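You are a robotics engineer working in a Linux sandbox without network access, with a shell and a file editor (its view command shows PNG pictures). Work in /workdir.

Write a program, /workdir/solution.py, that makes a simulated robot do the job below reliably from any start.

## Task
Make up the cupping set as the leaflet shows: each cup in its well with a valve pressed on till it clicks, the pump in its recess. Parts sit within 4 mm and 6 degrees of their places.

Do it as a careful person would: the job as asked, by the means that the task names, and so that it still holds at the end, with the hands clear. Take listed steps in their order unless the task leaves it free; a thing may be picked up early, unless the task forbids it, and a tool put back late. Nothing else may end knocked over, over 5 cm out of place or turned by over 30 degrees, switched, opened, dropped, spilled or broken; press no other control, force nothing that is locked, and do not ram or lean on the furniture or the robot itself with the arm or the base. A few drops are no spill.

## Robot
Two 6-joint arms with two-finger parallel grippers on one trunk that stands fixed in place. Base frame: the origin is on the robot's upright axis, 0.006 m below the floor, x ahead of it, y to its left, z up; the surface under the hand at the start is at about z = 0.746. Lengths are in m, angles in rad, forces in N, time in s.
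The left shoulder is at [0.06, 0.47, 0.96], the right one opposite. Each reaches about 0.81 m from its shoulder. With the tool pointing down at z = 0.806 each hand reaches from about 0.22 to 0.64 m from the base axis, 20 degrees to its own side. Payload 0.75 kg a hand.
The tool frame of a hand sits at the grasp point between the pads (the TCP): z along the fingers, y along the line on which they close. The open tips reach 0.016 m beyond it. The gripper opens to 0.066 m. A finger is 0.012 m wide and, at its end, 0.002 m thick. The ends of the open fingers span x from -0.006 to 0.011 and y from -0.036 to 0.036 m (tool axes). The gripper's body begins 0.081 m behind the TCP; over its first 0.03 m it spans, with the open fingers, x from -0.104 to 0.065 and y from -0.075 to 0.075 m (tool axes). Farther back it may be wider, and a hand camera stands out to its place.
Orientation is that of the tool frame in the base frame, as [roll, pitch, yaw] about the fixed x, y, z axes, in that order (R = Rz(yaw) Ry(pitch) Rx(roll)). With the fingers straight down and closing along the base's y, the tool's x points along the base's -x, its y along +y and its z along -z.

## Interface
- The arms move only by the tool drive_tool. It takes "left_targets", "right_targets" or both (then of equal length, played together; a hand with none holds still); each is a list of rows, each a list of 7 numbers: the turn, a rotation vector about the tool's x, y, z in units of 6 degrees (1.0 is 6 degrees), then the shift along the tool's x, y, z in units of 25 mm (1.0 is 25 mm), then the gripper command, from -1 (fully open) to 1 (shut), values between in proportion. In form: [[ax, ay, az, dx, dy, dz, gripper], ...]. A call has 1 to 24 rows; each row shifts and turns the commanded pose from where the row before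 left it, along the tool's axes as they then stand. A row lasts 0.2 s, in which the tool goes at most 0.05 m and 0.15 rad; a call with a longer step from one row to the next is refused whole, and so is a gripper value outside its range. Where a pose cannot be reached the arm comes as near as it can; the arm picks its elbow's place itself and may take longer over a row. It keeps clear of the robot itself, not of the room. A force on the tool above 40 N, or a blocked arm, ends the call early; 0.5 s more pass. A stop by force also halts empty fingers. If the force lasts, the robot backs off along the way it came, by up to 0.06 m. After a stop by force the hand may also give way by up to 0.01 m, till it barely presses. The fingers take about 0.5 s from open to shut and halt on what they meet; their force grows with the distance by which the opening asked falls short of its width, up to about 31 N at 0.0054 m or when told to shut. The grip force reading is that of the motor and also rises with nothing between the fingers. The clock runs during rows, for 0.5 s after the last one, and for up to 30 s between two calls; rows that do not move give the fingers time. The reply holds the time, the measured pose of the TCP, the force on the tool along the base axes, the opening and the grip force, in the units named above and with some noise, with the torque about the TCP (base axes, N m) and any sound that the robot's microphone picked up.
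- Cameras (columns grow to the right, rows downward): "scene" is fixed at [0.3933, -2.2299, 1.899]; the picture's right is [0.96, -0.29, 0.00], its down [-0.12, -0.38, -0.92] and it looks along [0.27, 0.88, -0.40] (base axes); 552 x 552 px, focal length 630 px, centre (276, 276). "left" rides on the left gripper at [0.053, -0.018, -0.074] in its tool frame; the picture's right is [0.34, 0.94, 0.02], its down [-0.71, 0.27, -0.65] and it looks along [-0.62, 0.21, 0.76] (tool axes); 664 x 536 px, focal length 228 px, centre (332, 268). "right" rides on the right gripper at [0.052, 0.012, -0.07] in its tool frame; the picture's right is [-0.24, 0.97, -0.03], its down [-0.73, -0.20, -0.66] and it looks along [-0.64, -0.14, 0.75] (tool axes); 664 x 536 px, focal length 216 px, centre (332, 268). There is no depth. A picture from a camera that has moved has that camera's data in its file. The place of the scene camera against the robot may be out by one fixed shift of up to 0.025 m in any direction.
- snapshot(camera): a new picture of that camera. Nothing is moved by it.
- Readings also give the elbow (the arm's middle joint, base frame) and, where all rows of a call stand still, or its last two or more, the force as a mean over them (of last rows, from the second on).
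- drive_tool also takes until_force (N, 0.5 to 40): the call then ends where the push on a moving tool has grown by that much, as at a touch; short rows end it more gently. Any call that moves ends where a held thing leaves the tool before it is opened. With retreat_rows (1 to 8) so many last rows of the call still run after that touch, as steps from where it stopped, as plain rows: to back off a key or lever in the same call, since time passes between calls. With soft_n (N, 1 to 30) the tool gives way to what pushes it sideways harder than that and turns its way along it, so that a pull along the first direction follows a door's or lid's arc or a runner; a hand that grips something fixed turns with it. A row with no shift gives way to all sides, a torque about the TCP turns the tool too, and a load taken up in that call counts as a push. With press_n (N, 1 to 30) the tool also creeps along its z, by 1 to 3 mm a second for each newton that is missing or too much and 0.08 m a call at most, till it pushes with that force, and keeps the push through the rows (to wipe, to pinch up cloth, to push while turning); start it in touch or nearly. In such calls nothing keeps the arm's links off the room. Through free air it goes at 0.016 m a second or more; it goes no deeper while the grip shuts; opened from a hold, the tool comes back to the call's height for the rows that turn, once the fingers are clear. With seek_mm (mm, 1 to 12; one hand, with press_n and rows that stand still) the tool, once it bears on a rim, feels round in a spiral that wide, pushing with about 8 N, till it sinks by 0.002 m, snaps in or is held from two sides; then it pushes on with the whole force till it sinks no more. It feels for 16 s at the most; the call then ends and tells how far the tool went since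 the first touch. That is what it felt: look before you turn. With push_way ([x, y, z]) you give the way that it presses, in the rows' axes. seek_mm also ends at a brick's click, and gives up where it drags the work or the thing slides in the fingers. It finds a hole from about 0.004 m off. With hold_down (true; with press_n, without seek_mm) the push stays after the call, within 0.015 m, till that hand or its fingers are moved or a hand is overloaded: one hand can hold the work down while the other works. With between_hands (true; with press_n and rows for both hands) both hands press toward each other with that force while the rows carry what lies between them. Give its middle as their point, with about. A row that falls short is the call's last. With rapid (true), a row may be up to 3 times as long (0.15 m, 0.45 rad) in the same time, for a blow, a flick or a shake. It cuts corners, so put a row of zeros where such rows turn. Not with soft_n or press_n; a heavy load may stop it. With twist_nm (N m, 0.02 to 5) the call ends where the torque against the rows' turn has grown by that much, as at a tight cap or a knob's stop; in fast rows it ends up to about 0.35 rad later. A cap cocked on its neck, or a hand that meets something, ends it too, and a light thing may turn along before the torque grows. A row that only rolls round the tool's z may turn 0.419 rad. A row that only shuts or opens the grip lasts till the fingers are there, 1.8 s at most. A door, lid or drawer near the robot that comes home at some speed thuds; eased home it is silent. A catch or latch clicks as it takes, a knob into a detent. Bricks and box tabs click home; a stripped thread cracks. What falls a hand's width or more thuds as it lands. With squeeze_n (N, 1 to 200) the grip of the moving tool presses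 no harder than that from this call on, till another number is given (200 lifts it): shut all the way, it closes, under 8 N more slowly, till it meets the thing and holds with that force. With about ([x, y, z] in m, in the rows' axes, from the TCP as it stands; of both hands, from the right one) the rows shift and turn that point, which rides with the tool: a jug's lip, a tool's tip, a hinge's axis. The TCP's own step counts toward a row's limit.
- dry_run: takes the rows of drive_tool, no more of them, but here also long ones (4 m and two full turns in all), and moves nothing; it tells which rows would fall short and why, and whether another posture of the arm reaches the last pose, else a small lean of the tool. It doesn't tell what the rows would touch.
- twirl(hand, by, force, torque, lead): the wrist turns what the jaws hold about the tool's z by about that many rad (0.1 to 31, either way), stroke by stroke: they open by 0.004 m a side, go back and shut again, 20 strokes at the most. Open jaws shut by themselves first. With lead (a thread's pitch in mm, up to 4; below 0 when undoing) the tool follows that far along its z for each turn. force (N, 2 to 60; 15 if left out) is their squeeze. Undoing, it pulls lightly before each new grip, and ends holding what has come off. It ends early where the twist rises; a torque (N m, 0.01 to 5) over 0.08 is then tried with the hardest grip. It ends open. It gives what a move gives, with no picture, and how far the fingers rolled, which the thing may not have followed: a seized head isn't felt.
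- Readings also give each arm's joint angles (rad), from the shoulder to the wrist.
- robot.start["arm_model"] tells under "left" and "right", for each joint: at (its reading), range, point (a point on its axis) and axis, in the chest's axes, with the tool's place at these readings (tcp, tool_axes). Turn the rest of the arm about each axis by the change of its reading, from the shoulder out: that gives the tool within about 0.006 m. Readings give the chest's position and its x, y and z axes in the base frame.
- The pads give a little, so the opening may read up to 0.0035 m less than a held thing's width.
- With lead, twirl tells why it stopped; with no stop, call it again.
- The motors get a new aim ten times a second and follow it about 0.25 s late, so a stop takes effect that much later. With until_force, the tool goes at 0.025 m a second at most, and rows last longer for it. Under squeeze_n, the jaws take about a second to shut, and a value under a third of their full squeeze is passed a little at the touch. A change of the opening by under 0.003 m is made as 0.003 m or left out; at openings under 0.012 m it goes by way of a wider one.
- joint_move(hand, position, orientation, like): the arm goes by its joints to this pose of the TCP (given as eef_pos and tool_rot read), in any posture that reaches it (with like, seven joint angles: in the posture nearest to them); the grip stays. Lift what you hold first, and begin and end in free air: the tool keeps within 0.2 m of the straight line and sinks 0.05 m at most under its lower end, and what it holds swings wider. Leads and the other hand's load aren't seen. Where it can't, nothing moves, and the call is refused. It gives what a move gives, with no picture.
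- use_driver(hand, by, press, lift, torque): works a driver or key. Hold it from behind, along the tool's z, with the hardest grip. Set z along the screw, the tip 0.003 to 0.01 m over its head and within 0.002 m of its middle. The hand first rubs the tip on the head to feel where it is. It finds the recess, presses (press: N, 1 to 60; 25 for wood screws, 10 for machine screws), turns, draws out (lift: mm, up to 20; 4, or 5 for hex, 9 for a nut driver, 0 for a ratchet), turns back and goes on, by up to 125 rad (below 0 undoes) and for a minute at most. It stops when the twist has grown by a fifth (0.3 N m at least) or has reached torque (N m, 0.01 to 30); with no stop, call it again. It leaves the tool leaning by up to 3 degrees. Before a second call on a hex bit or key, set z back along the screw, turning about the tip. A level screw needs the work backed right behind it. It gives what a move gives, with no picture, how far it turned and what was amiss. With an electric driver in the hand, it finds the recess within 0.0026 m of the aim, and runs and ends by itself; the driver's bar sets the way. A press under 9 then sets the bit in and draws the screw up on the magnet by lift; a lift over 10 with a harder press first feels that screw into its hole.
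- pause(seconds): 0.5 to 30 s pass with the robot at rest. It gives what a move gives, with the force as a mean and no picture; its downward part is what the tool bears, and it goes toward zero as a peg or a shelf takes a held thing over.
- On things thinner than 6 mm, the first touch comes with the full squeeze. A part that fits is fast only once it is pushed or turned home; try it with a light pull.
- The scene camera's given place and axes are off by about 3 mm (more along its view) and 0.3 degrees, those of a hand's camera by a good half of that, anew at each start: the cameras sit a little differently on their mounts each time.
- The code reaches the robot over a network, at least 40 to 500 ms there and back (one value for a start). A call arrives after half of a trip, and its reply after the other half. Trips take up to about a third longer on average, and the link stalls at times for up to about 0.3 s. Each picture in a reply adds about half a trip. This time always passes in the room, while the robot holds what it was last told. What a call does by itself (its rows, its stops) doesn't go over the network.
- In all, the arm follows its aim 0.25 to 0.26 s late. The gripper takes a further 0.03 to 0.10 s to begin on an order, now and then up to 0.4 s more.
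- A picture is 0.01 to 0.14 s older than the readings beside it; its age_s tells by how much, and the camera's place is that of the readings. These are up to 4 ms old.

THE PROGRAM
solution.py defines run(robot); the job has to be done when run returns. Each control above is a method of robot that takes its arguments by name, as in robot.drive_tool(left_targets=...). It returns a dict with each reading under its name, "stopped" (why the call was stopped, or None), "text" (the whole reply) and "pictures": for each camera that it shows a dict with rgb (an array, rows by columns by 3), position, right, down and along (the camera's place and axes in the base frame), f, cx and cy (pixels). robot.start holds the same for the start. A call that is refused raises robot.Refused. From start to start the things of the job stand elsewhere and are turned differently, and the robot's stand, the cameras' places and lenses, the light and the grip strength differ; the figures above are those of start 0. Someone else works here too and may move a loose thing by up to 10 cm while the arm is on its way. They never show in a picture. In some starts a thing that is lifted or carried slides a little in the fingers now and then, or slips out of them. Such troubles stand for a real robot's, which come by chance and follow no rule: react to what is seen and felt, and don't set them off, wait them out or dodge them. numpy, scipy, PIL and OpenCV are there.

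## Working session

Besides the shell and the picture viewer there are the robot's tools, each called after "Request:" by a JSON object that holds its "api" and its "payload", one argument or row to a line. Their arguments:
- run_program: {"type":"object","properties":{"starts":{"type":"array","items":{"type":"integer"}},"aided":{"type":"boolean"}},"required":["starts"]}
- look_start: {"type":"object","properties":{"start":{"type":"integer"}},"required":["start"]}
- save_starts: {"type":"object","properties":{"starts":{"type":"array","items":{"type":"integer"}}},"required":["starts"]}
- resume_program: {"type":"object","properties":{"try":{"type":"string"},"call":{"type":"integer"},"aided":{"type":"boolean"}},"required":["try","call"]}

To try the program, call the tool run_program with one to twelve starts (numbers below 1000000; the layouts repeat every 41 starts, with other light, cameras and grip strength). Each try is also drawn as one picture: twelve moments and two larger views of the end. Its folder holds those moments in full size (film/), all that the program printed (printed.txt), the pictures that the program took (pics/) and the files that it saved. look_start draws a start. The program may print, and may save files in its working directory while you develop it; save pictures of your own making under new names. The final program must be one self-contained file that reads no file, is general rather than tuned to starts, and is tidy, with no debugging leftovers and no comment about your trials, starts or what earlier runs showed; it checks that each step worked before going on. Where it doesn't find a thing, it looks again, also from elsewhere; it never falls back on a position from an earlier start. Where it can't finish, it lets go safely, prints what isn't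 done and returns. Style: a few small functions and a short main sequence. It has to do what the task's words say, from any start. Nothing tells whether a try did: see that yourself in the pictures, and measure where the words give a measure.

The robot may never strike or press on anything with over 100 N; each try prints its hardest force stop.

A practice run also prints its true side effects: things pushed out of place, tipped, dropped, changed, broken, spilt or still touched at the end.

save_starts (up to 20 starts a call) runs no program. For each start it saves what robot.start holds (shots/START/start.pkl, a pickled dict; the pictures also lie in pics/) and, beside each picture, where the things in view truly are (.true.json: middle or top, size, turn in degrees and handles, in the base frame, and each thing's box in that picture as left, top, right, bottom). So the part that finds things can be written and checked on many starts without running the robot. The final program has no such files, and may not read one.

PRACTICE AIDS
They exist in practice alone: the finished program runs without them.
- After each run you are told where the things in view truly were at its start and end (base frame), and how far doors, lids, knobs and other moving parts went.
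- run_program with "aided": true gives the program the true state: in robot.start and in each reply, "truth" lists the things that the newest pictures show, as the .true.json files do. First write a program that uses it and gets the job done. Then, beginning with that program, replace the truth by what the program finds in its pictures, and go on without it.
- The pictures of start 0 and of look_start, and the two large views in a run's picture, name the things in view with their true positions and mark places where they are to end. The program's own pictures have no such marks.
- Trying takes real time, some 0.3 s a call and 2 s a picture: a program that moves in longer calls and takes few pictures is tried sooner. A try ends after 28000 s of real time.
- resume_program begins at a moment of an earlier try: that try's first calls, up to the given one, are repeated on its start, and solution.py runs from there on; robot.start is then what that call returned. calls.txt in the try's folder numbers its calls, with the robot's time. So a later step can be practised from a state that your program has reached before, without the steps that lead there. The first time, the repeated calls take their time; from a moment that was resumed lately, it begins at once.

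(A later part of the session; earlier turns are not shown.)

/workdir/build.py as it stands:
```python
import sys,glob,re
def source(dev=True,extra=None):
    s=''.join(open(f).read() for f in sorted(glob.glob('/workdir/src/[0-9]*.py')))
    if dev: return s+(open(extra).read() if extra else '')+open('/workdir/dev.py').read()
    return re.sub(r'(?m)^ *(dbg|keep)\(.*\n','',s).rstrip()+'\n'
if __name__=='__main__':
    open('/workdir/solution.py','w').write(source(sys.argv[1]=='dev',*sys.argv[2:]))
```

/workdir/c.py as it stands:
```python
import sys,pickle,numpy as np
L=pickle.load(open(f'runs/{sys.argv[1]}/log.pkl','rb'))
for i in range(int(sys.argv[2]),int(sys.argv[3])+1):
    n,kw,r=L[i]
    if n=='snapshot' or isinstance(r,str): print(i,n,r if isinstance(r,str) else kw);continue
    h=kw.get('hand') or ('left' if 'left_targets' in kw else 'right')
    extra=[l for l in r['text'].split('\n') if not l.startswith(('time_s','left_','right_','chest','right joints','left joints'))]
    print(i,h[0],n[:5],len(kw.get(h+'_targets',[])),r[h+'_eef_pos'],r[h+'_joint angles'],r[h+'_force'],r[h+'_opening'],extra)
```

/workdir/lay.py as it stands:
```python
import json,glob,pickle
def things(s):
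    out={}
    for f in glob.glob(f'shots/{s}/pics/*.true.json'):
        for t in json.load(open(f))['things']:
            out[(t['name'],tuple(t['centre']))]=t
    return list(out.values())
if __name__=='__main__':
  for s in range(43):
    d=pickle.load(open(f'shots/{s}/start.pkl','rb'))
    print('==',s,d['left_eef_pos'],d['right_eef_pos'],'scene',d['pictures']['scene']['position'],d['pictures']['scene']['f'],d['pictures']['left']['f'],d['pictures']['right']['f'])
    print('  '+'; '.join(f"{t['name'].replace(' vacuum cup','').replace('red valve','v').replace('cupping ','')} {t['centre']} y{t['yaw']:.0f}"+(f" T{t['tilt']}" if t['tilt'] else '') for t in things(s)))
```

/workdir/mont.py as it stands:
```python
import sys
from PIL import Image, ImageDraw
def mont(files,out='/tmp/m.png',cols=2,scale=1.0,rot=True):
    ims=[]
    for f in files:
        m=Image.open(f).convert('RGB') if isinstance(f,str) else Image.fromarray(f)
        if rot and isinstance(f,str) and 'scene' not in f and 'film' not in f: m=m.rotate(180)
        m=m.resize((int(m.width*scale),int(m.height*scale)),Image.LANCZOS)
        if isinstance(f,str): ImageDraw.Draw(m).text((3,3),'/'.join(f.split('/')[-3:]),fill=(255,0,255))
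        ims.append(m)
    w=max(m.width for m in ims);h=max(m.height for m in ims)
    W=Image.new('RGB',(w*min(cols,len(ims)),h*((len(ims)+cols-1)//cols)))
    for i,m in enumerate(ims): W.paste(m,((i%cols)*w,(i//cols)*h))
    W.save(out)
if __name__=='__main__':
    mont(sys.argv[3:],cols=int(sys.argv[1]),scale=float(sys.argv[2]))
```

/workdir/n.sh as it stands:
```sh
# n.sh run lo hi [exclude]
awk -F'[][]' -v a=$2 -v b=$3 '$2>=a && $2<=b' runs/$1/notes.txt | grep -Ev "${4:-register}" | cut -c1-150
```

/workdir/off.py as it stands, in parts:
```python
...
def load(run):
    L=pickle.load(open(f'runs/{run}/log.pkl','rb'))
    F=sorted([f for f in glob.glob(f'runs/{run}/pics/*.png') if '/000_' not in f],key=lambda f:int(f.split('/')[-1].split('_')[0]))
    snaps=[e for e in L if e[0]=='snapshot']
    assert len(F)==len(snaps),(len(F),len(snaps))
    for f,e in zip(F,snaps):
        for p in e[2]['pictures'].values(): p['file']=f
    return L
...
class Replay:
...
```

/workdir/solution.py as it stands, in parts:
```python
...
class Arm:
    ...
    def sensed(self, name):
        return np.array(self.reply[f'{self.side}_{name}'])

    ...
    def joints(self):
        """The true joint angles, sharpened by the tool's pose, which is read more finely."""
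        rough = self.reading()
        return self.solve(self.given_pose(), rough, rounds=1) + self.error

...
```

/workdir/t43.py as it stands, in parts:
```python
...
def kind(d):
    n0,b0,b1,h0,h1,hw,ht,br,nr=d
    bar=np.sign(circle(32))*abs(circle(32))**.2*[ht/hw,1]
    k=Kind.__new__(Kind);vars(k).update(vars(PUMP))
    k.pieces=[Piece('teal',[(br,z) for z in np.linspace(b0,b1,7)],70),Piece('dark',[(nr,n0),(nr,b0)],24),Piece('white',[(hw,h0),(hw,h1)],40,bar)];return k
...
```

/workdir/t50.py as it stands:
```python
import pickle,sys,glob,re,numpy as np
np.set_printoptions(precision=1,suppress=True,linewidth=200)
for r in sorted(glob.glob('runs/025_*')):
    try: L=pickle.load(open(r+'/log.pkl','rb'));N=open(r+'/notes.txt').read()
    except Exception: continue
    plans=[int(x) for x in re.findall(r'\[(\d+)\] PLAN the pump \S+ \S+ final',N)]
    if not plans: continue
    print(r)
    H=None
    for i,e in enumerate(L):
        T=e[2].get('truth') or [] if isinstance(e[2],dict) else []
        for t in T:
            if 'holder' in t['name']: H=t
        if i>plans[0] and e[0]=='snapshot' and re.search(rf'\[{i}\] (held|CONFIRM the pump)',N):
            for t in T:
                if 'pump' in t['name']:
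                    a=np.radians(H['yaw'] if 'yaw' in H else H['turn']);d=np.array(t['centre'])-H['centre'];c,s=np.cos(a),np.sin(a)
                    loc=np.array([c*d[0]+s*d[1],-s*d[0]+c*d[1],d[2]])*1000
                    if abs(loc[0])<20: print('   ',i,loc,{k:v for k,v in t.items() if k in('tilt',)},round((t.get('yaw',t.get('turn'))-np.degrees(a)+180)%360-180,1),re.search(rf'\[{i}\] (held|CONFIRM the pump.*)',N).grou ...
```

Request:
{"api": "run_program", "payload": {
  "starts": [209,210,211,212,213,214,215,217],
  "aided": true
}}

```text
start 209: the program ran to its end; ended at 1181 s after 564 calls; force stops 0; side effects: none; picture: runs/026_start209/film.png
truly, at the start (base frame, m): cupping holder middle [0.488, -0.021, 0.76], turned -100.0 degrees; broad vacuum cup middle [0.562, 0.279, 0.791], turned -83.0 degrees; large vacuum cup middle [0.478, 0.303, 0.791], turned -100.0 degrees; medium vacuum cup middle [0.574, 0.358, 0.791], turned 113.0 degrees; small vacuum cup middle [0.62, 0.379, 0.791], turned -149.0 degrees; slim vacuum cup middle [0.51, 0.354, 0.791], turned 23.0 degrees; hand pump middle [0.475, -0.296, 0.773], turned 79.0 degrees; red valve middle [0.424, -0.212, 0.767], turned 138.0 degrees; red valve middle [0.403, -0.476, 0.758], turned -9.0 degrees; red valve middle [0.416, -0.287, 0.767], turned 80.0 degrees; red valve middle [0.325, -0.39, 0.767], turned 62.0 degrees; red valve middle [0.449, -0.479, 0.76], turned -98.0 degrees; vacuum cup board middle [0.522, 0.293, 0.754], turned -100.0 degrees; valve board middle [0.406, -0.327, 0.754], turned -97.0 degrees
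truly, at the end (base frame, m): cupping holder middle [0.492, -0.021, 0.76], turned -100.0 degrees; broad vacuum cup middle [0.55, 0.087, 0.79], turned -100.0 degrees; large vacuum cup middle [0.538, 0.018, 0.79], turned 89.0 degrees; medium vacuum cup middle [0.528, -0.045, 0.79], turned 55.0 degrees; small vacuum cup middle [0.519, -0.101, 0.79], turned 147.0 degrees; slim vacuum cup middle [0.51, -0.152, 0.79], turned -40.0 degrees; hand pump middle [0.447, -0.014, 0.772], turned -100.0 degrees; red valve middle [0.51, -0.152, 0.824], turned -140.0 degrees; red valve middle [0.528, -0.045, 0.824], turned -106.0 degrees; red valve middle [0.55, 0.087, 0.824], turned 126.0 degrees; red valve middle [0.519, -0.101, 0.824], turned -115.0 degrees; red valve middle [0.538, 0.018, 0.824], turned -53.0 degrees; valve board middle [0.406, -0.327, 0.754], turned -97.0 degrees; vacuum cup board middle [0.522, 0.293, 0.754], turned -100.0 degrees
The set is made up.
cpu 135 calls 565

start 210: the program ran to its end; ended at 1283 s after 596 calls; force stops 0; side effects: none; picture: runs/026_start210/film.png
truly, at the start (base frame, m): cupping holder middle [0.425, -0.058, 0.751], turned -101.0 degrees; broad vacuum cup middle [0.495, 0.201, 0.781], turned -101.0 degrees; large vacuum cup middle [0.428, 0.267, 0.781], turned -110.0 degrees; medium vacuum cup middle [0.472, 0.31, 0.781], turned 37.0 degrees; small vacuum cup middle [0.399, 0.188, 0.781], turned -110.0 degrees; slim vacuum cup middle [0.425, 0.334, 0.781], turned -111.0 degrees; hand pump middle [0.42, -0.382, 0.764], turned 95.0 degrees; red valve middle [0.408, -0.25, 0.749], turned 98.0 degrees; red valve middle [0.337, -0.451, 0.757], turned 14.0 degrees; red valve middle [0.292, -0.446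, 0.757], turned -26.0 degrees; red valve middle [0.284, -0.393, 0.751], turned 108.0 degrees; red valve middle [0.293, -0.518, 0.748], turned -77.0 degrees; valve board middle [0.372, -0.379, 0.745], turned -102.0 degrees; vacuum cup board middle [0.47, 0.25, 0.745], turned -110.0 degrees; cupping set leaflet middle [0.694, -0.14, 0.873], turned -91.0 degrees; grey jig middle [0.443, -0.095, 0.538], turned -100.0 degrees
truly, at the end (base frame, m): cupping holder middle [0.426, -0.057, 0.751], turned -101.0 degrees; broad vacuum cup middle [0.486, 0.049, 0.78], turned -110.0 degrees; large vacuum cup middle [0.475, -0.02, 0.78], turned -162.0 degrees; medium vacuum cup middle [0.461, -0.083, 0.78], turned -123.0 degrees; small vacuum cup middle [0.451, -0.138, 0.78], turned -134.0 degrees; slim vacuum cup middle [0.441, -0.189, 0.78], turned -178.0 degrees; hand pump middle [0.383, -0.049, 0.763], turned -102.0 degrees; red valve middle [0.441, -0.189, 0.814], turned 172.0 degrees; red valve middle [0.475, -0.02, 0.814], turned 120.0 degrees; red valve middle [0.451, -0.138, 0.814], turned 177.0 degrees; red valve middle [0.486, 0.049, 0.814], turned 121.0 degrees; red valve middle [0.461, -0.083, 0.814], turned 17.0 degrees; valve board middle [0.372, -0.379, 0.745], turned -102.0 degrees; vacuum cup board middle [0.47, 0.25, 0.745], turned -110.0 degrees
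Setback: the broad cup is not where it was expected.
The set is made up.
cpu 171 calls 597

start 211: the program ran to its end; ended at 1386 s after 638 calls; force stops 0; side effects: none; picture: runs/026_start211/film.png
truly, at the start (base frame, m): cupping holder middle [0.494, -0.194, 0.742], turned -100.0 degrees; broad vacuum cup middle [0.486, 0.161, 0.772], turned 120.0 degrees; large vacuum cup middle [0.57, 0.085, 0.772], turned -30.0 degrees; medium vacuum cup middle [0.587, 0.161, 0.772], turned 112.0 degrees; small vacuum cup middle [0.552, 0.028, 0.772], turned -146.0 degrees; slim vacuum cup middle [0.483, 0.24, 0.772], turned 43.0 degrees; hand pump middle [0.433, -0.472, 0.755], turned 83.0 degrees; red valve middle [0.357, -0.388, 0.751], turned 85.0 degrees; red valve middle [0.353, -0.436, 0.751], turned 85.0 degrees; red valve middle [0.312, -0.465, 0.739], turned -100.0 degrees; red valve middle [0.335, -0.506, 0.751], turned -38.0 degrees; red valve middle [0.403, -0.621, 0.739], turned -9.0 degrees; valve board middle [0.397, -0.487, 0.735], turned -95.0 degrees
truly, at the end (base frame, m): cupping holder middle [0.494, -0.194, 0.742], turned -100.0 degrees; broad vacuum cup middle [0.552, -0.088, 0.771], turned 84.0 degrees; large vacuum cup middle [0.54, -0.157, 0.771], turned -71.0 degrees; medium vacuum cup middle [0.529, -0.219, 0.771], turned 58.0 degrees; small vacuum cup middle [0.52, -0.276, 0.771], turned -68.0 degrees; slim vacuum cup middle [0.509, -0.327, 0.771], turned -14.0 degrees; hand pump middle [0.449, -0.187, 0.754], turned -100.0 degrees; red valve middle [0.552, -0.088, 0.805], turned -103.0 degrees; red valve middle [0.529, -0.219, 0.805], turned 134.0 degrees; red valve middle [0.52, -0.276, 0.805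], turned 123.0 degrees; red valve middle [0.54, -0.157, 0.805], turned -48.0 degrees; red valve middle [0.509, -0.327, 0.805], turned -177.0 degrees; valve board middle [0.397, -0.487, 0.735], turned -95.0 degrees
Setback: the small cup is not in place.
The set is made up.
cpu 174 calls 639

start 212: the program ran to its end; ended at 1681 s after 797 calls; force stops 0; side effects: none; picture: runs/026_start212/film.png
truly, at the start (base frame, m): cupping holder middle [0.527, 0.001, 0.756], turned -91.0 degrees; broad vacuum cup middle [0.554, 0.295, 0.786], turned 133.0 degrees; large vacuum cup middle [0.514, 0.367, 0.786], turned 70.0 degrees; medium vacuum cup middle [0.447, 0.37, 0.786], turned 48.0 degrees; small vacuum cup middle [0.563, 0.215, 0.786], turned -8.0 degrees; slim vacuum cup middle [0.444, 0.424, 0.786], turned 108.0 degrees; hand pump middle [0.521, -0.329, 0.769], turned 77.0 degrees; red valve middle [0.399, -0.341, 0.753], turned -88.0 degrees; red valve middle [0.534, -0.443, 0.753], turned 10.0 degrees; red valve middle [0.542, -0.209, 0.762], turned 14.0 degrees; red valve middle [0.439, -0.403, 0.762], turned -130.0 degrees; vacuum cup board middle [0.517, 0.322, 0.749], turned -88.0 degrees; valve board middle [0.497, -0.313, 0.749], turned -90.0 degrees
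truly, at the end (base frame, m): cupping holder middle [0.526, 0.001, 0.756], turned -91.0 degrees; broad vacuum cup middle [0.567, 0.117, 0.785], turned 118.0 degrees; large vacuum cup middle [0.567, 0.048, 0.785], turned -167.0 degrees; medium vacuum cup middle [0.566, -0.017, 0.785], turned 10.0 degrees; small vacuum cup middle [0.564, -0.075, 0.785], turned -55.0 degrees; slim vacuum cup middle [0.565, -0.127, 0.785], turned 37.0 degrees; hand pump middle [0.483, 0.002, 0.768], turned -92.0 degrees; red valve middle [0.567, 0.048, 0.819], turned -131.0 degrees; red valve middle [0.565, -0.127, 0.819], turned 175.0 degrees; red valve middle [0.567, 0.117, 0.819], turned -92.0 degrees; red valve middle [0.566, -0.017, 0.819], turned -122.0 degrees; red valve middle [0.564, -0.075, 0.819], turned -156.0 degrees; valve board middle [0.497, -0.313, 0.749], turned -90.0 degrees; vacuum cup board middle [0.517, 0.322, 0.749], turned -88.0 degrees
Setback: the valve is not where it was expected.
Setback: the pump does not go in.
The set is made up.
cpu 216 calls 798

start 213: the program ran to its end; ended at 1253 s after 597 calls; force stops 0; side effects: none; picture: runs/026_start213/film.png
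truly, at the start (base frame, m): cupping holder middle [0.406, -0.156, 0.745], turned -99.0 degrees; broad vacuum cup middle [0.463, 0.127, 0.775], turned -90.0 degrees; large vacuum cup middle [0.389, 0.159, 0.775], turned -94.0 degrees; medium vacuum cup middle [0.453, 0.221, 0.775], turned 117.0 degrees; small vacuum cup middle [0.382, 0.075, 0.775], turned -94.0 degrees; slim vacuum cup middle [0.369, 0.248, 0.775], turned 94.0 degrees; hand pump middle [0.38, -0.474, 0.758], turned 85.0 degrees; red valve middle [0.307, -0.36, 0.754], turned 80.0 degrees; red valve middle [0.299, -0.407, 0.754], turned 80.0 degrees; red valve middle [0.265, -0.493, 0.751], turned -82.0 degrees; red valve middle [0.369, -0.601, 0.744], turned -124.0 degrees; red valve middle [0.272, -0.596, 0.742], turned -106.0 degrees; valve board middle [0.337, -0.463, 0.738], turned -100.0 degrees; vacuum cup board middle [0.433, 0.153, 0.738], turned -94.0 degrees; cupping set leaflet middle [0.689, -0.241, 0.867], turned -104.0 degrees
truly, at the end (base frame, m): cupping holder middle [0.407, -0.156, 0.745], turned -99.0 degrees; broad vacuum cup middle [0.465, -0.047, 0.774], turned 9.0 degrees; large vacuum cup middle [0.452, -0.117, 0.774], turned -133.0 degrees; medium vacuum cup middle [0.444, -0.18, 0.774], turned 56.0 degrees; small vacuum cup middle [0.435, -0.237, 0.774], turned -142.0 degrees; slim vacuum cup middle [0.427, -0.287, 0.774], turned 30.0 degrees; hand pump middle [0.363, -0.15, 0.757], turned -98.0 degrees; red valve middle [0.465, -0.047, 0.808], turned 2.0 degrees; red valve middle [0.452, -0.117, 0.808], turned 108.0 degrees; red valve middle [0.435, -0.237, 0.808], turned -133.0 degrees; red valve middle [0.427, -0.287, 0.808], turned -143.0 degrees; red valve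 middle [0.444, -0.18, 0.808], turned -101.0 degrees; valve board middle [0.337, -0.463, 0.738], turned -100.0 degrees
The set is made up.
cpu 152 calls 598

start 214: the program ran to its end; ended at 1422 s after 661 calls; force stops 0; side effects: none; picture: runs/026_start214/film.png
truly, at the start (base frame, m): cupping holder middle [0.412, -0.049, 0.748], turned -84.0 degrees; broad vacuum cup middle [0.377, 0.248, 0.778], turned 14.0 degrees; large vacuum cup middle [0.304, 0.263, 0.778], turned -83.0 degrees; medium vacuum cup middle [0.389, 0.336, 0.778], turned -139.0 degrees; small vacuum cup middle [0.427, 0.168, 0.778], turned 115.0 degrees; slim vacuum cup middle [0.269, 0.352, 0.778], turned -132.0 degrees; hand pump middle [0.438, -0.352, 0.761], turned 94.0 degrees; red valve middle [0.417, -0.241, 0.755], turned 125.0 degrees; red valve middle [0.384, -0.453, 0.755], turned 170.0 degrees; red valve middle [0.391, -0.363, 0.757], turned -62.0 degrees; red valve middle [0.401, -0.395, 0.757], turned 106.0 degrees; red valve middle [0.454, -0.521, 0.746], turned 46.0 degrees; vacuum cup board middle [0.349, 0.267, 0.742], turned -83.0 degrees; valve board middle [0.422, -0.359, 0.742], turned -83.0 degrees; cupping set leaflet middle [0.701, -0.148, 0.87], turned -72.0 degrees
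truly, at the end (base frame, m): cupping holder middle [0.416, -0.048, 0.748], turned -84.0 degrees; broad vacuum cup middle [0.444, 0.069, 0.777], turned 0.0 degrees; large vacuum cup middle [0.451, 0.0, 0.777], turned -94.0 degrees; medium vacuum cup middle [0.458, -0.062, 0.777], turned -24.0 degrees; small vacuum cup middle [0.465, -0.12, 0.777], turned 47.0 degrees; slim vacuum cup middle [0.469, -0.169, 0.777], turned 137.0 degrees; hand pump middle [0.371, -0.053, 0.76], turned -84.0 degrees; red valve middle [0.465, -0.12, 0.811], turned -129.0 degrees; red valve middle [0.469, -0.169, 0.811], turned -135.0 degrees; red valve middle [0.458, -0.062, 0.811], turned -33.0 degrees; red valve middle [0.451, 0.0, 0.811], turned -174.0 degrees; red valve middle [0.444, 0.069, 0.811], turned -93.0 degrees; valve board middle [0.422, -0.359, 0.742], turned -83.0 degrees; vacuum cup board middle [0.349, 0.267, 0.742], turned -83.0 degrees
Setback: the medium cup is not where it was expected.
Setback: the holder is not where it was.
The set is made up.
cpu 177 calls 662

start 215: the program ran to its end; ended at 1356 s after 664 calls; force stops 0; side effects: none; picture: runs/026_start215/film.png
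truly, at the start (base frame, m): cupping holder middle [0.549, -0.066, 0.743], turned -93.0 degrees; broad vacuum cup middle [0.589, 0.201, 0.773], turned 17.0 degrees; large vacuum cup middle [0.502, 0.254, 0.773], turned -91.0 degrees; medium vacuum cup middle [0.599, 0.284, 0.773], turned 108.0 degrees; small vacuum cup middle [0.478, 0.354, 0.773], turned 170.0 degrees; slim vacuum cup middle [0.534, 0.331, 0.773], turned -119.0 degrees; hand pump middle [0.541, -0.393, 0.756], turned 90.0 degrees; red valve middle [0.42, -0.467, 0.741], turned -178.0 degrees; red valve middle [0.468, -0.329, 0.752], turned 87.0 degrees; red valve middle [0.481, -0.435, 0.75], turned -19.0 degrees; red valve middle [0.541, -0.234, 0.741], turned -85.0 degrees; red valve middle [0.575, -0.518, 0.741], turned 175.0 degrees; valve board middle [0.514, -0.379, 0.737], turned -93.0 degrees; vacuum cup board middle [0.547, 0.251, 0.737], turned -91.0 degrees
truly, at the end (base frame, m): cupping holder middle [0.549, -0.066, 0.743], turned -93.0 degrees; broad vacuum cup middle [0.593, 0.047, 0.772], turned -14.0 degrees; large vacuum cup middle [0.591, -0.022, 0.772], turned -129.0 degrees; medium vacuum cup middle [0.589, -0.086, 0.772], turned 55.0 degrees; small vacuum cup middle [0.586, -0.142, 0.772], turned 109.0 degrees; slim vacuum cup middle [0.582, -0.194, 0.772], turned 178.0 degrees; hand pump middle [0.505, -0.065, 0.755], turned -92.0 degrees; red valve middle [0.586, -0.142, 0.807], turned 169.0 degrees; red valve middle [0.591, -0.022, 0.807], turned 109.0 degrees; red valve middle [0.593, 0.047, 0.807], turned 130.0 degrees; red valve middle [0.582, -0.194, 0.807], turned 7.0 degrees; red valve middle [0.589, -0.086, 0.807], turned -63.0 degrees; valve board middle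 [0.514, -0.379, 0.737], turned -93.0 degrees; vacuum cup board middle [0.547, 0.251, 0.737], turned -91.0 degrees
Setback: the large cup is not where it was expected.
The set is made up.
cpu 176 calls 665

start 217: the program ran to its end; ended at 1430 s after 580 calls; force stops 0; side effects: none; picture: runs/026_start217/film.png
truly, at the start (base frame, m): cupping holder middle [0.506, 0.072, 0.747], turned -89.0 degrees; broad vacuum cup middle [0.501, 0.363, 0.777], turned -31.0 degrees; large vacuum cup middle [0.446, 0.42, 0.777], turned -83.0 degrees; medium vacuum cup middle [0.507, 0.451, 0.777], turned -156.0 degrees; small vacuum cup middle [0.522, 0.272, 0.777], turned 179.0 degrees; slim vacuum cup middle [0.423, 0.481, 0.777], turned -33.0 degrees; hand pump middle [0.513, -0.244, 0.76], turned -80.0 degrees; red valve middle [0.445, -0.144, 0.756], turned 92.0 degrees; red valve middle [0.446, -0.192, 0.756], turned 92.0 degrees; red valve middle [0.555, -0.123, 0.753], turned -170.0 degrees; red valve middle [0.502, -0.382, 0.744], turned -84.0 degrees; vacuum cup board middle [0.475, 0.386, 0.74], turned -88.0 degrees; valve board middle [0.496, -0.238, 0.74], turned -88.0 degrees
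truly, at the end (base frame, m): cupping holder middle [0.506, 0.072, 0.747], turned -89.0 degrees; broad vacuum cup middle [0.545, 0.188, 0.776], turned -47.0 degrees; large vacuum cup middle [0.545, 0.118, 0.776], turned -127.0 degrees; medium vacuum cup middle [0.545, 0.056, 0.776], turned 133.0 degrees; small vacuum cup middle [0.546, -0.002, 0.776], turned -83.0 degrees; slim vacuum cup middle [0.548, -0.054, 0.776], turned -104.0 degrees; hand pump middle [0.463, 0.071, 0.759], turned -90.0 degrees; red valve middle [0.548, -0.054, 0.81], turned 72.0 degrees; red valve middle [0.546, -0.002, 0.81], turned -51.0 degrees; red valve middle [0.545, 0.188, 0.81], turned 162.0 degrees; red valve middle [0.545, 0.118, 0.81], turned 129.0 degrees; red valve middle [0.545, 0.056, 0.81], turned -70.0 degrees; vacuum cup board middle [0.475, 0.386, 0.74], turned -88.0 degrees; valve board middle [0.495, -0.237, 0.74], turned -88.0 degrees
Setback: the large cup is not where it was expected.
The set is made up.
cpu 132 calls 581
```

```bash
cd /workdir && cat > q.sh <<'EOF'
for r in runs/$1_*; do echo "$r: $(grep -E 'CAUGHT|SETBACK' $r/notes.txt | sed 's/CAUGHT/C/; s/SETBACK//' | tr '\n' ' ')"; done
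EOF
bash q.sh 026; sed -i 's/runs\/025/runs\/026/' t50.py; python3 t50.py | awk '/212/{p=1} /213/{p=0} p'
```

```text
runs/026_start209: [151] C [449] C [456] C 
runs/026_start210: [46]  the broad cup is not where it was expected 
runs/026_start211: [257]  the small cup is not in place 
runs/026_start212: [76] C [206] C [490]  the valve is not where it was expected [673] C [678] C [686] C [693] C [705] C [712] C [718] C [728] C [733] C [738] C [739]  the pump does not go in [776] C 
runs/026_start213: [527] C [533] C 
runs/026_start214: [96]  the medium cup is not where it was expected [481] C [585] C [595]  the holder is not where it was [636] C [642] C 
runs/026_start215: [52]  the large cup is not where it was expected [303] C [616] C [621] C [630] C [642] C 
runs/026_start217: [76] C [187]  the large cup is not where it was expected 
runs/026_start212
    663 [ -1.2 -43.   52. ] {'tilt': 1} 0.0 held
    667 [  1.8 -43.   27. ] {'tilt': 1} 0.0 held
    676 [ -1.3 -41.   27. ] {'tilt': 3} 0.0 held
    681 [  0.7 -42.   30. ] {'tilt': 1} 0.0 held
    689 [ -3.3 -40.1  32. ] {'tilt': 2} 0.0 held
    696 [ -5.3 -40.1  24. ] {'tilt': 3} 0.0 held
    699 [ -0.3 -42.   31. ] {'tilt': 4} 0.0 held
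    708 [ -3.2 -43.1  31. ] {'tilt': 4} 0.0 held
    715 [ -1.3 -42.   28. ] {'tilt': 5} 0.0 held
    721 [ -5.2 -43.1  26. ] {'tilt': 4} 0.0 held
    725 [ -0.2 -43.   29. ] {'tilt': 4} 0.0 held
    731 [  0.8 -45.   28. ] {'tilt': 4} -1.0 held
    736 [ -1.3 -40.   29. ] {'tilt': 3} -1.0 held
    770 [ -0.3 -42.   51. ] {'tilt': 1} 0.0 held
    773 [  1.7 -42.   31. ] {'tilt': 1} 0.0 held
    779 [  1.7 -41.   25. ] {'tilt': 1} -1.0 held
    789 [ -0.2 -43.   12. ] {'tilt': 0} -1.0 CONFIRM the pump [0.7 0.3]
    796 [ -0.2 -43.   12. ] {'tilt': 0} -1.0 CONFIRM the pump [1.3 1. ]
```

```bash
cd /workdir && bash n.sh 026_start212 645 790 "register|route|held|lowered|CAUGHT" | cut -c1-110; echo; bash n.sh 026_start214 555 660 "route|register|lowered|refine valve|CONFIRM the valve" | cut -c1-110;  bash n.sh 026_start214 583 596 "route|lowered|held|sinks|above"; bash n.sh 026_start215 590 650 "register|route|held|lowered|CAUGHT" | cut -c1-110
```

```text
[647] refine pump 0.91 0.88 [-0.7 1.4 -1.5] [0.0, 1.0, 0.0] | true [2, -5, -1] T0
[647] CONFIRM the pump [319.3 9.2]
[647] PLAN the pump 1.64 right final 0.03 tilts [-20, -20] [371.6 -98.1 767.4] [485.2 -14.6 781.4]
[649] refine pump 0.9 0.87 [-0. -0.5 -0.4] [-0.0, 1.0, 0.01] | true [2, -5, -1] T0
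[653] at pick [-0.9 0.4 -2.1] [ 0.4 -0.6 -0.9]
[654] shut 0.029 0.03 22.1
[671] above [ 0.8 -1. 9.4] [0.74, 1.03, 0.83, 0.28, 1.06, 2.22]
[672] sinks 5.4 2.9
[673] sinks 5.7 5.3
[677] above [ 0.4 0.3 11.3] [0.73, 1.01, 0.88, 0.33, 1.01, 2.17]
[678] sinks 5.9 5.0
[685] above [-1. -1.2 7.4] [0.73, 1.01, 0.89, 0.33, 1.0, 2.17]
[686] sinks 6.6 6.1
[692] above [-0.6 -0.3 10.9] [0.73, 1.01, 0.88, 0.33, 1.01, 2.18]
[693] sinks 10.1 4.2
[703] above [ 1.5 0.7 11. ] [0.73, 1.0, 0.9, 0.33, 0.99, 2.17]
[704] sinks 3.9 -0.3
[705] sinks 5.4 0.5
[711] above [-0.4 -0.7 10.4] [0.73, 1.01, 0.89, 0.33, 1.01, 2.17]
[712] sinks 6.4 1.8
[717] above [-0.2 -0.4 10.6] [0.72, 0.99, 0.94, 0.39, 0.95, 2.12]
[718] sinks 10.4 2.3
[727] above [0.9 0.7 9.8] [0.71, 0.98, 0.99, 0.44, 0.91, 2.08]
[728] sinks 6.4 4.3
[732] above [ 0.3 1. 10.3] [0.71, 0.99, 0.96, 0.43, 0.92, 2.09]
[733] sinks 6.6 7.9
[737] above [ 0.4 -0. 11.2] [0.72, 0.98, 0.98, 0.44, 0.91, 2.09]
[738] sinks 9.6 3.6
[739] SETBACK the pump does not go in
[751] set down [0.9 2.9 1.6] [-3.1 -3.5 1. ]
[758] refine pump 0.92 0.89 [1.9 0.1 7. ] [0.01, 1.0, 0.0] | true [1, -4, -1] T0
[758] CONFIRM the pump [315.8 9.3]
[758] PLAN the pump 1.32 right final 0.03 tilts [-13, -13] [373.5 -75.9 768.4] [484.8 -33.5 782.2]
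[760] refine pump 0.92 0.91 [ 0. -0.2 -0. ] [0.0, 1.0, 0.0] | true [1, -5, -1] T0
[762] at pick [ 0.4 -0.7 -1.9] [-0.2 1. 0.8]
[763] shut 0.029 0.03 22.4
[774] above [0. 0.4 8.8] [0.74, 1.03, 0.82, 0.18, 1.14, 2.28]
[775] sinks 4.8 3.6
[776] sinks 4.8 2.2
[782] above [-0.9 -0.1 8.8] [0.75, 1.02, 0.82, 0.18, 1.14, 2.28]
[783] sinks 3.6 0.4
[784] sinks 3.5 1.6
[789] refine pump 0.96 0.93 [ 0.7 0. -0.3] [-0.03, -1.0, 0.0] | true [3, -3, 0] T0
[789] CONFIRM the pump [0.7 0.3]

[565] refine pump 0.93 0.92 [ 0.1 -0.7 -0.1] [-0.07, 1.0, 0.01] | true [2, 0, 1] T0
[565] CONFIRM the pump [495.7 1.9]
[565] PLAN the pump 0.41 right final 0.03 tilts [-2, -1] [ 439.8 -349.4 772.8] [365.5 -53.5 777.1]
[568] refine pump 0.93 0.92 [-0.2 0.1 -0.1] [-0.07, 1.0, 0.01] | true [2, 0, 1] T0
[571] at pick [-0.2 -0.2 -2.3] [ 0.1 -0.4 1.2]
[572] shut 0.0291 0.03 24.5
[579] held [(0.8), (0.88)] 0.84 0.86 [-0.2 -1.3 2.4] [-0.1 -0. 0.3] | true [-3, 1, 1] T1
[582] held [(0.77), (0.68)] 0.73 0.74 [-0. -0.2 0.4] [ 0.6 0.1 -1.8] | true [-4, 1, 1] T0
[584] above [-0.4 0.6 9.5] [0.95, 0.8, 1.27, -0.01, 1.09, -0.73]
[585] sinks 6.7 7.4
[585] CAUGHT
[595] SETBACK the holder is not where it was
[607] set down [-0.2 -0.8 0.8] [-4.2 -0.7 2.4]
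[614] refine pump 0.94 0.92 [-0.5 -0.9 -3.1] [-0.07, 1.0, 0.02] | true [2, 0, 1] T0
[614] CONFIRM the pump [496.1 1.7]
[614] PLAN the pump 0.34 right final 0.03 tilts [2, 1] [ 439.2 -342.5 772.6] [366.3 -60.9 777.3]
[616] refine pump 0.91 0.87 [-0.4 -0.2 1.3] [-0.07, 1.0, 0.01] | true [1, -1, 1] T0
[618] at pick [ 0.1 -0.8 -1. ] [ 0.2 -0.8 1.4]
[619] shut 0.0291 0.03 23.7
[627] held [(0.91), (0.86)] 0.88 0.88 [ 0.4 -1.5 1.5] [0.1 0. 0.2] | true [-3, 2, 0] T1
[631] held [(0.91), (0.68)] 0.78 0.81 [ 0.2 -0.2 -0.4] [0.1 0. 0.6] | true [-3, 2, 1] T1
[635] above [-0.6 -0.9 7.6] [0.94, 0.78, 1.3, -0.01, 1.08, 2.4]
[636] sinks 6.1 5.9
[636] CAUGHT
[639] held [(0.92), (0.72)] 0.62 0.82 [-0. 0.4 -3.1] [0. 0. 1.8] TURNED | true [-3, 3, 0] T2
[641] above [-0.8 0. 10.5] [0.93, 0.76, 1.34, 0.01, 1.03, 2.38]
[642] sinks 6.4 4.2
[642] CAUGHT
[645] held [(0.93), (0.72)] 0.61 0.82 [ 0. 0.1 -2.7] [-0.1 0. 1.6] TURNED | true [-3, 3, 0] T2
[646] above [-0.7 -0.2 10.2] [0.92, 0.74, 1.37, 0.04, 1.0, 2.36]
[647] sinks 2.0 0.3
[648] sinks 0.2 0.1
[653] refine pump 0.9 0.78 [-1.2 0.3 -0.2] [0.11, -0.99, -0.0] | true [-7, 3, 2] T0
[653] CONFIRM the pump [1.3 0.2]
[660] refine pump 0.83 0.76 [-1.1 -0.6 1.1] [0.11, -0.99, -0.01] | true [-7, 2, 2] T0
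[660] CONFIRM the pump [1.4 1.4]
[585] CAUGHT
[588] register right 0.37 [0.4 1.4 0.8]
[588] register right 0.38 [0.4 1.4 0.8]
[588] register left 0.44 [-1.9 0.3 0.1]
[588] register left 0.44 [-1.9 0.3 0.1]
[595] SETBACK the holder is not where it was
[592] refine pump 0.88 0.91 [ 0.4 -1.1 -3.1] [0.01, 1.0, 0.01] | true [5, 3, 5] T0
[592] CONFIRM the pump [520. 2.1]
[592] PLAN the pump 1.17 right final 0.03 tilts [12, 13] [ 546.3 -384.8 771.9] [508.5 -63. 776.1]
[595] refine pump 0.9 0.93 [-0.2 -0.1 0.9] [0.01, 1.0, 0.0] | true [5, 3, 5] T0
[598] at pick [ 1. 0.2 -1.9] [1.5 0.6 1.6]
[599] shut 0.029 0.03 22.7
[615] above [ 0.1 0.2 11.1] [0.68, 1.03, 0.83, 0.19, 1.13, -0.91]
[616] sinks 6.8 1.6
[620] above [ 0.5 -0.8 10.1] [0.68, 1.03, 0.84, 0.19, 1.13, -0.91]
[621] sinks 10.1 1.5
[629] above [-1. -0.4 9.9] [0.68, 1.03, 0.84, 0.2, 1.13, -0.91]
[630] sinks 11.4 1.7
[641] above [-1.2 0.5 9.1] [0.68, 1.03, 0.83, 0.19, 1.14, -0.91]
[642] sinks 9.0 2.0
[650] above [-0.7 -0.9 10.5] [0.68, 1.02, 0.85, 0.19, 1.13, -0.91]
```

```bash
cd /workdir && python3 t50.py | awk '/214|215/{p=1} /217/{p=0} p'; python3 c.py 026_start215 606 655 | grep -v snapshot| cut -c1-140;  bash n.sh 026_start215 600 660 "register|route|sinks|CAUGHT" | cut -c1-120
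```

```text
runs/026_start214
    579 [  1.4 -44.4  51. ] {'tilt': 1} 0.0 held
    582 [ -1.5 -43.1  32. ] {'tilt': 0} 1.0 held
    627 [  1.4 -44.4  50. ] {'tilt': 1} 0.0 held
    631 [  0.3 -45.3  29. ] {'tilt': 1} 0.0 held
    639 [  0.3 -45.3  29. ] {'tilt': 2} 0.0 held
    645 [  0.2 -46.3  30. ] {'tilt': 2} 0.0 held
    653 [  0.3 -45.3  12. ] {'tilt': 0} 0.0 CONFIRM the pump [1.3 0.2]
    660 [  0.3 -45.3  12. ] {'tilt': 0} 0.0 CONFIRM the pump [1.4 1.4]
runs/026_start215
    607 [  1.4 -46.   51. ] {'tilt': 1} 0.0 held
    611 [  1.4 -46.   25. ] {'tilt': 2} 0.0 held
    619 [  0.3 -44.   27. ] {'tilt': 1} 0.0 held
    624 [ -4.  -39.3  30. ] {'tilt': 0} 0.0 held
    627 [  0.3 -44.   31. ] {'tilt': 1} 1.0 held
    633 [ -3.  -39.2  32. ] {'tilt': 1} 0.0 held
    637 [ -1.7 -43.2  32. ] {'tilt': 1} 0.0 held
    645 [ -3.8 -41.3  33. ] {'tilt': 1} 0.0 held
    649 [  0.3 -44.   31. ] {'tilt': 1} 0.0 held
    657 [  1.3 -44.   12. ] {'tilt': 0} 1.0 CONFIRM the pump [0.6 0.7]
    663 [  1.3 -44.   12. ] {'tilt': 0} 1.0 CONFIRM the pump [1.1 1.5]
608 r drive 6 [0.5034, -0.0717, 0.7728] [0.693, 1.044, 0.0, 0.831, 0.129, 1.171, -0.833] [-3.8, -2.4, 0.3] 0.029 []
609 r drive 5 [0.5041, -0.0705, 0.7711] [0.693, 1.042, 0.0, 0.84, 0.131, 1.152, -0.836] [4.1, 2.5, -2.5] 0.029 []
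612 r drive 5 [0.5083, -0.0674, 0.7747] [0.691, 1.042, 0.0, 0.829, 0.134, 1.141, -0.84] [4.3, 3.4, -2.9] 0.029 []
613 r drive 5 [0.5055, -0.0698, 0.7718] [0.691, 1.037, 0.0, 0.848, 0.134, 1.136, -0.84] [4.6, 5.7, -2.5] 0.029 []
614 r drive 5 [0.5052, -0.0707, 0.7734] [0.689, 1.037, 0.0, 0.843, 0.136, 1.148, -0.841] [-4.8, -4.1, 0.5] 0.029 []
615 r drive 5 [0.5066, -0.0696, 0.7749] [0.689, 1.038, 0.0, 0.834, 0.136, 1.15, -0.84] [-2.3, -2.1, -0.6] 0.029 []
616 r drive 7 [0.5086, -0.0686, 0.7701] [0.689, 1.049, 0.0, 0.831, 0.136, 1.136, -0.841] [-0.3, -1.8, 1.6] 0.029 []
617 r drive 5 [0.5062, -0.0697, 0.773] [0.689, 1.038, 0.0, 0.84, 0.138, 1.143, -0.838] [0.2, -0.4, -2.6] 0.029 []
620 r drive 5 [0.5061, -0.0693, 0.7744] [0.691, 1.038, 0.0, 0.836, 0.134, 1.148, -0.84] [-3.5, -3.1, -0.5] 0.029 []
621 r drive 7 [0.5102, -0.0658, 0.7732] [0.693, 1.047, 0.0, 0.822, 0.131, 1.131, -0.84] [-3.7, -2.9, 1.5] 0.029 []
622 r drive 5 [0.5104, -0.0656, 0.7756] [0.693, 1.044, 0.0, 0.822, 0.129, 1.134, -0.84] [4.4, 3.9, -2.7] 0.029 []
625 r drive 5 [0.5065, -0.0694, 0.7774] [0.689, 1.038, 0.0, 0.826, 0.136, 1.162, -0.845] [4.7, 5.7, -3.3] 0.029 []
628 r drive 5 [0.5077, -0.069, 0.7753] [0.689, 1.038, 0.0, 0.834, 0.138, 1.145, -0.845] [5.6, 4.8, -2.3] 0.029 []
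629 r drive 5 [0.5054, -0.0708, 0.774] [0.686, 1.038, 0.0, 0.84, 0.145, 1.152, -0.843] [4.0, 4.3, -3.9] 0.029 []
630 r drive 7 [0.5095, -0.0682, 0.774] [0.686, 1.04, 0.0, 0.836, 0.145, 1.129, -0.848] [-4.5, -4.2, 1.7] 0.029 []
631 r drive 5 [0.5103, -0.0671, 0.7782] [0.688, 1.033, 0.0, 0.838, 0.145, 1.129, -0.848] [3.8, 3.5, -1.8] 0.029 []
634 r drive 5 [0.508, -0.0685, 0.7799] [0.689, 1.033, 0.0, 0.827, 0.134, 1.157, -0.841] [-5.9, -3.9, -0.3] 0.029 []
635 r drive 5 [0.5072, -0.0682, 0.7782] [0.689, 1.033, 0.0, 0.833, 0.143, 1.15, -0.843] [0.8, 1.5, -0.6] 0.029 []
638 r drive 5 [0.5077, -0.0683, 0.7776] [0.691, 1.042, 0.0, 0.819, 0.131, 1.161, -0.838] [-5.3, -3.5, -0.6] 0.029 []
639 r drive 5 [0.5076, -0.0682, 0.777] [0.691, 1.045, 0.0, 0.813, 0.131, 1.166, -0.838] [-2.6, -3.0, 0.6] 0.029 []
640 r drive 5 [0.5061, -0.0697, 0.7713] [0.691, 1.044, 0.0, 0.836, 0.131, 1.145, -0.838] [2.5, 0.5, 0.2] 0.029 []
641 r drive 5 [0.505, -0.0676, 0.7736] [0.693, 1.045, 0.0, 0.826, 0.14, 1.157, -0.838] [-5.0, -4.7, -0.1] 0.029 []
642 r drive 7 [0.5078, -0.0663, 0.773] [0.693, 1.049, 0.0, 0.819, 0.136, 1.147, -0.836] [-2.5, -2.4, 2.0] 0.029 []
643 r drive 5 [0.509, -0.066, 0.7786] [0.693, 1.045, 0.0, 0.808, 0.131, 1.159, -0.834] [5.8, 4.9, -3.1] 0.029 []
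646 r drive 5 [0.5084, -0.0685, 0.7772] [0.688, 1.04, 0.0, 0.824, 0.141, 1.154, -0.846] [5.8, 4.7, -2.9] 0.029 []
647 r drive 5 [0.5064, -0.07, 0.7767] [0.688, 1.037, 0.0, 0.833, 0.141, 1.157, -0.84] [2.7, 1.7, -2.2] 0.029 []
650 r drive 5 [0.5044, -0.0705, 0.7746] [0.689, 1.033, 0.0, 0.846, 0.141, 1.148, -0.84] [4.2, 4.1, -2.3] 0.029 []
651 r drive 7 [0.5042, -0.0702, 0.7677] [0.689, 1.045, 0.0, 0.846, 0.143, 1.136, -0.846] [-2.5, -1.9, 2.4] 0.029 []
652 r drive 5 [0.5047, -0.0696, 0.7665] [0.689, 1.047, 0.0, 0.846, 0.143, 1.131, -0.846] [-1.0, -0.5, 1.8] 0.029 []
653 r drive 3 [0.5049, -0.0682, 0.7671] [0.691, 1.047, 0.0, 0.846, 0.145, 1.126, -0.846] [0.7, -0.1, 0.2] 0.04 []
654 r drive 8 [0.5056, -0.0671, 0.8191] [0.693, 0.972, 0.0, 0.812, 0.134, 1.23, -0.827] [0.3, -0.4, -2.2] 0.04 []
655 r drive 3 [0.5054, -0.0672, 0.8203] [0.693, 0.974, 0.0, 0.808, 0.134, 1.237, -0.827] [0.5, 0.1, -2.8] 0.0659 []
[607] held [(0.8), (0.86)] 0.83 0.84 [-0.1 -0.7 3.4] [ 0.1 -0. 0. ] | true [5, 5, 4] T1
[611] held [(0.82), (0.69)] 0.75 0.76 [-0.3 -0.2 0.3] [0. 0. 0.4] | true [3, 7, 4] T2
[615] above [ 0.1 0.2 11.1] [0.68, 1.03, 0.83, 0.19, 1.13, -0.91]
[616] lowered False [2.5 1.2 6.8] [-0.3 -1.8 1.6]
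[619] held [(0.78), (0.76)] 0.77 0.82 [-0. 0.2 -0. ] [ 0.1 -0. 0.6] | true [4, 6, 4] T1
[620] above [ 0.5 -0.8 10.1] [0.68, 1.03, 0.84, 0.19, 1.13, -0.91]
[621] lowered False [ 4.9 2.6 10.1] [-3.7 -2.9 1.5]
[624] held [(0.76), (0.83)] 0.8 0.81 [ 0.3 -0.2 0.5] [-0.1 0. 0.3] | true [3, 6, 4] T0
[627] held [(0.78), (0.75)] 0.77 0.77 [-0.4 -0.2 -0.3] [0. 0. 0.3] | true [3, 7, 4] T1
[629] above [-1. -0.4 9.9] [0.68, 1.03, 0.84, 0.2, 1.13, -0.91]
[630] lowered False [ 3.2 2.1 11.4] [-4.5 -4.2 1.7]
[633] held [(0.79), (0.8)] 0.8 0.8 [0.3 0.3 0.4] [-0. -0. 0.6] | true [3, 6, 5] T1
[637] held [(0.77), (0.81)] 0.79 0.81 [ 0.1 0. -1. ] [ 0.2 -0. 0.7] | true [4, 5, 3] T1
[641] above [-1.2 0.5 9.1] [0.68, 1.03, 0.83, 0.19, 1.14, -0.91]
[642] lowered False [1.9 1.8 9. ] [-2.5 -2.4 2. ]
[645] held [(0.75), (0.85)] 0.8 0.79 [ 0. -0. 1.2] [-0.2 0. 0.5] | true [3, 6, 4] T1
[649] held [(0.78), (0.75)] 0.77 0.78 [-0.2 -0.1 -0.3] [-0. 0. 0.5] | true [4, 6, 4] T1
[650] above [-0.7 -0.9 10.5] [0.68, 1.02, 0.85, 0.19, 1.13, -0.91]
[652] lowered True [-0.6 -0. 2.8] [-1. -0.5 1.8]
[657] refine pump 0.81 0.85 [-0.6 -0. 0.1] [-0.04, -1.0, -0.0] | true [4, 7, 5] T0
[657] CONFIRM the pump [0.6 0.7]
```

```bash
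cd /workdir && cat off.py; cat > t51.py <<'EOF'
import sys,pickle
import off,numpy as np
# replays a try and saves every move: (call, side, here, goal, command before, command, result, lag before, free, force, part)
run_=sys.argv[1]
G={'KEEP':True};exec(open(f'runs/{run_}/solution.py').read(),G)
G['print']=lambda *a:None
init=G['View'].__init__
def ini(s,arm,p): init(s,arm,p);s.file=p['file']
G['View'].__init__=ini
mv=G['Arm'].move;M=[]
def move(s,goal,stride=.035,free=True):
    here,c0,lag=s.joints(),s.command+s.error,s.lag.copy()
    mv(s,goal,stride,free)
    M.append((len(G['LOG'])-1,s.side,here,goal,c0,s.command+s.error,s.joints(),lag,free,s.sensed('force'),s.part and s.part.kind.name))
G['Arm'].move=move
try: G['run'](off.Replay(off.load(run_),5000))
except off.End as e: pass
pickle.dump(M,open(f'states/moves_{run_}.pkl','wb'))
out=[]
for i,tag,k,P,W in G['KEPT']:
    out.append((i,tag,k.name,P,[dict(file=v.file,pose=p,open=np.packbits(v.open>0),focal=v.focal,centre=v.centre,side=v.arm.side,lowest=v.lowest) for v,p in W]))
pickle.dump(out,open(f'states/kept_{run_}.pkl','wb'))
print(run_,len(M),M[-1][0])
EOF
(timeout 560 python3 t51.py 026_start215 & timeout 560 python3 t51.py 026_start212; wait) 2>&1 | tail
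```

```text
import pickle,glob,json,time
from PIL import Image
from build import source
exec(source(True))
from mont import mont
import lay
def load(run):
    L=pickle.load(open(f'runs/{run}/log.pkl','rb'))
    F=sorted([f for f in glob.glob(f'runs/{run}/pics/*.png') if '/000_' not in f],key=lambda f:int(f.split('/')[-1].split('_')[0]))
    snaps=[e for e in L if e[0]=='snapshot']
    assert len(F)==len(snaps),(len(F),len(snaps))
    for f,e in zip(F,snaps):
        for p in e[2]['pictures'].values(): p['file']=f
    return L
def pic(e):
    (h,p),=e[2]['pictures'].items()
    return h,dict(p,rgb=np.array(Image.open(p['file']).convert('RGB')))
class End(BaseException): pass
class Replay:
    class Refused(Exception): pass
    def __init__(s,L,stop=None): s.L=L;s.i=0;s.start=L[0][2];s.replay=True;s.stop=stop or len(L)-1
    def __getattr__(s,name):
        def call(**kw):
            s.i+=1
            if s.i>s.stop or s.L[s.i][0]!=name: raise End(s.i)
            e=s.L[s.i]
            if isinstance(e[2],str): raise s.Refused(e[2])
            if name=='snapshot':
                h,p=pic(e);return dict(e[2],pictures={h:p})
            return e[2]
        return call
def views(L,bench,lo=0,hi=10**9):
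    out=[];last=L[0][2]
    for i,e in enumerate(L[1:hi+1],1):
        if e[0]=='snapshot':
            if i<lo: continue
            h,p=pic(e);arm=bench.arms[h=='right'];arm.reply=last;v=View(arm,p);v.i=i;v.rgb=p['rgb'];v.truth=e[2].get('truth');out.append(v)
        elif isinstance(e[2],dict): last=e[2]
    return out
def recal(V):
    for v in V: v.pose=v.calibrated(v.arm.error,v.arm.mount)
026_start215 362 664
026_start212 460 797
```

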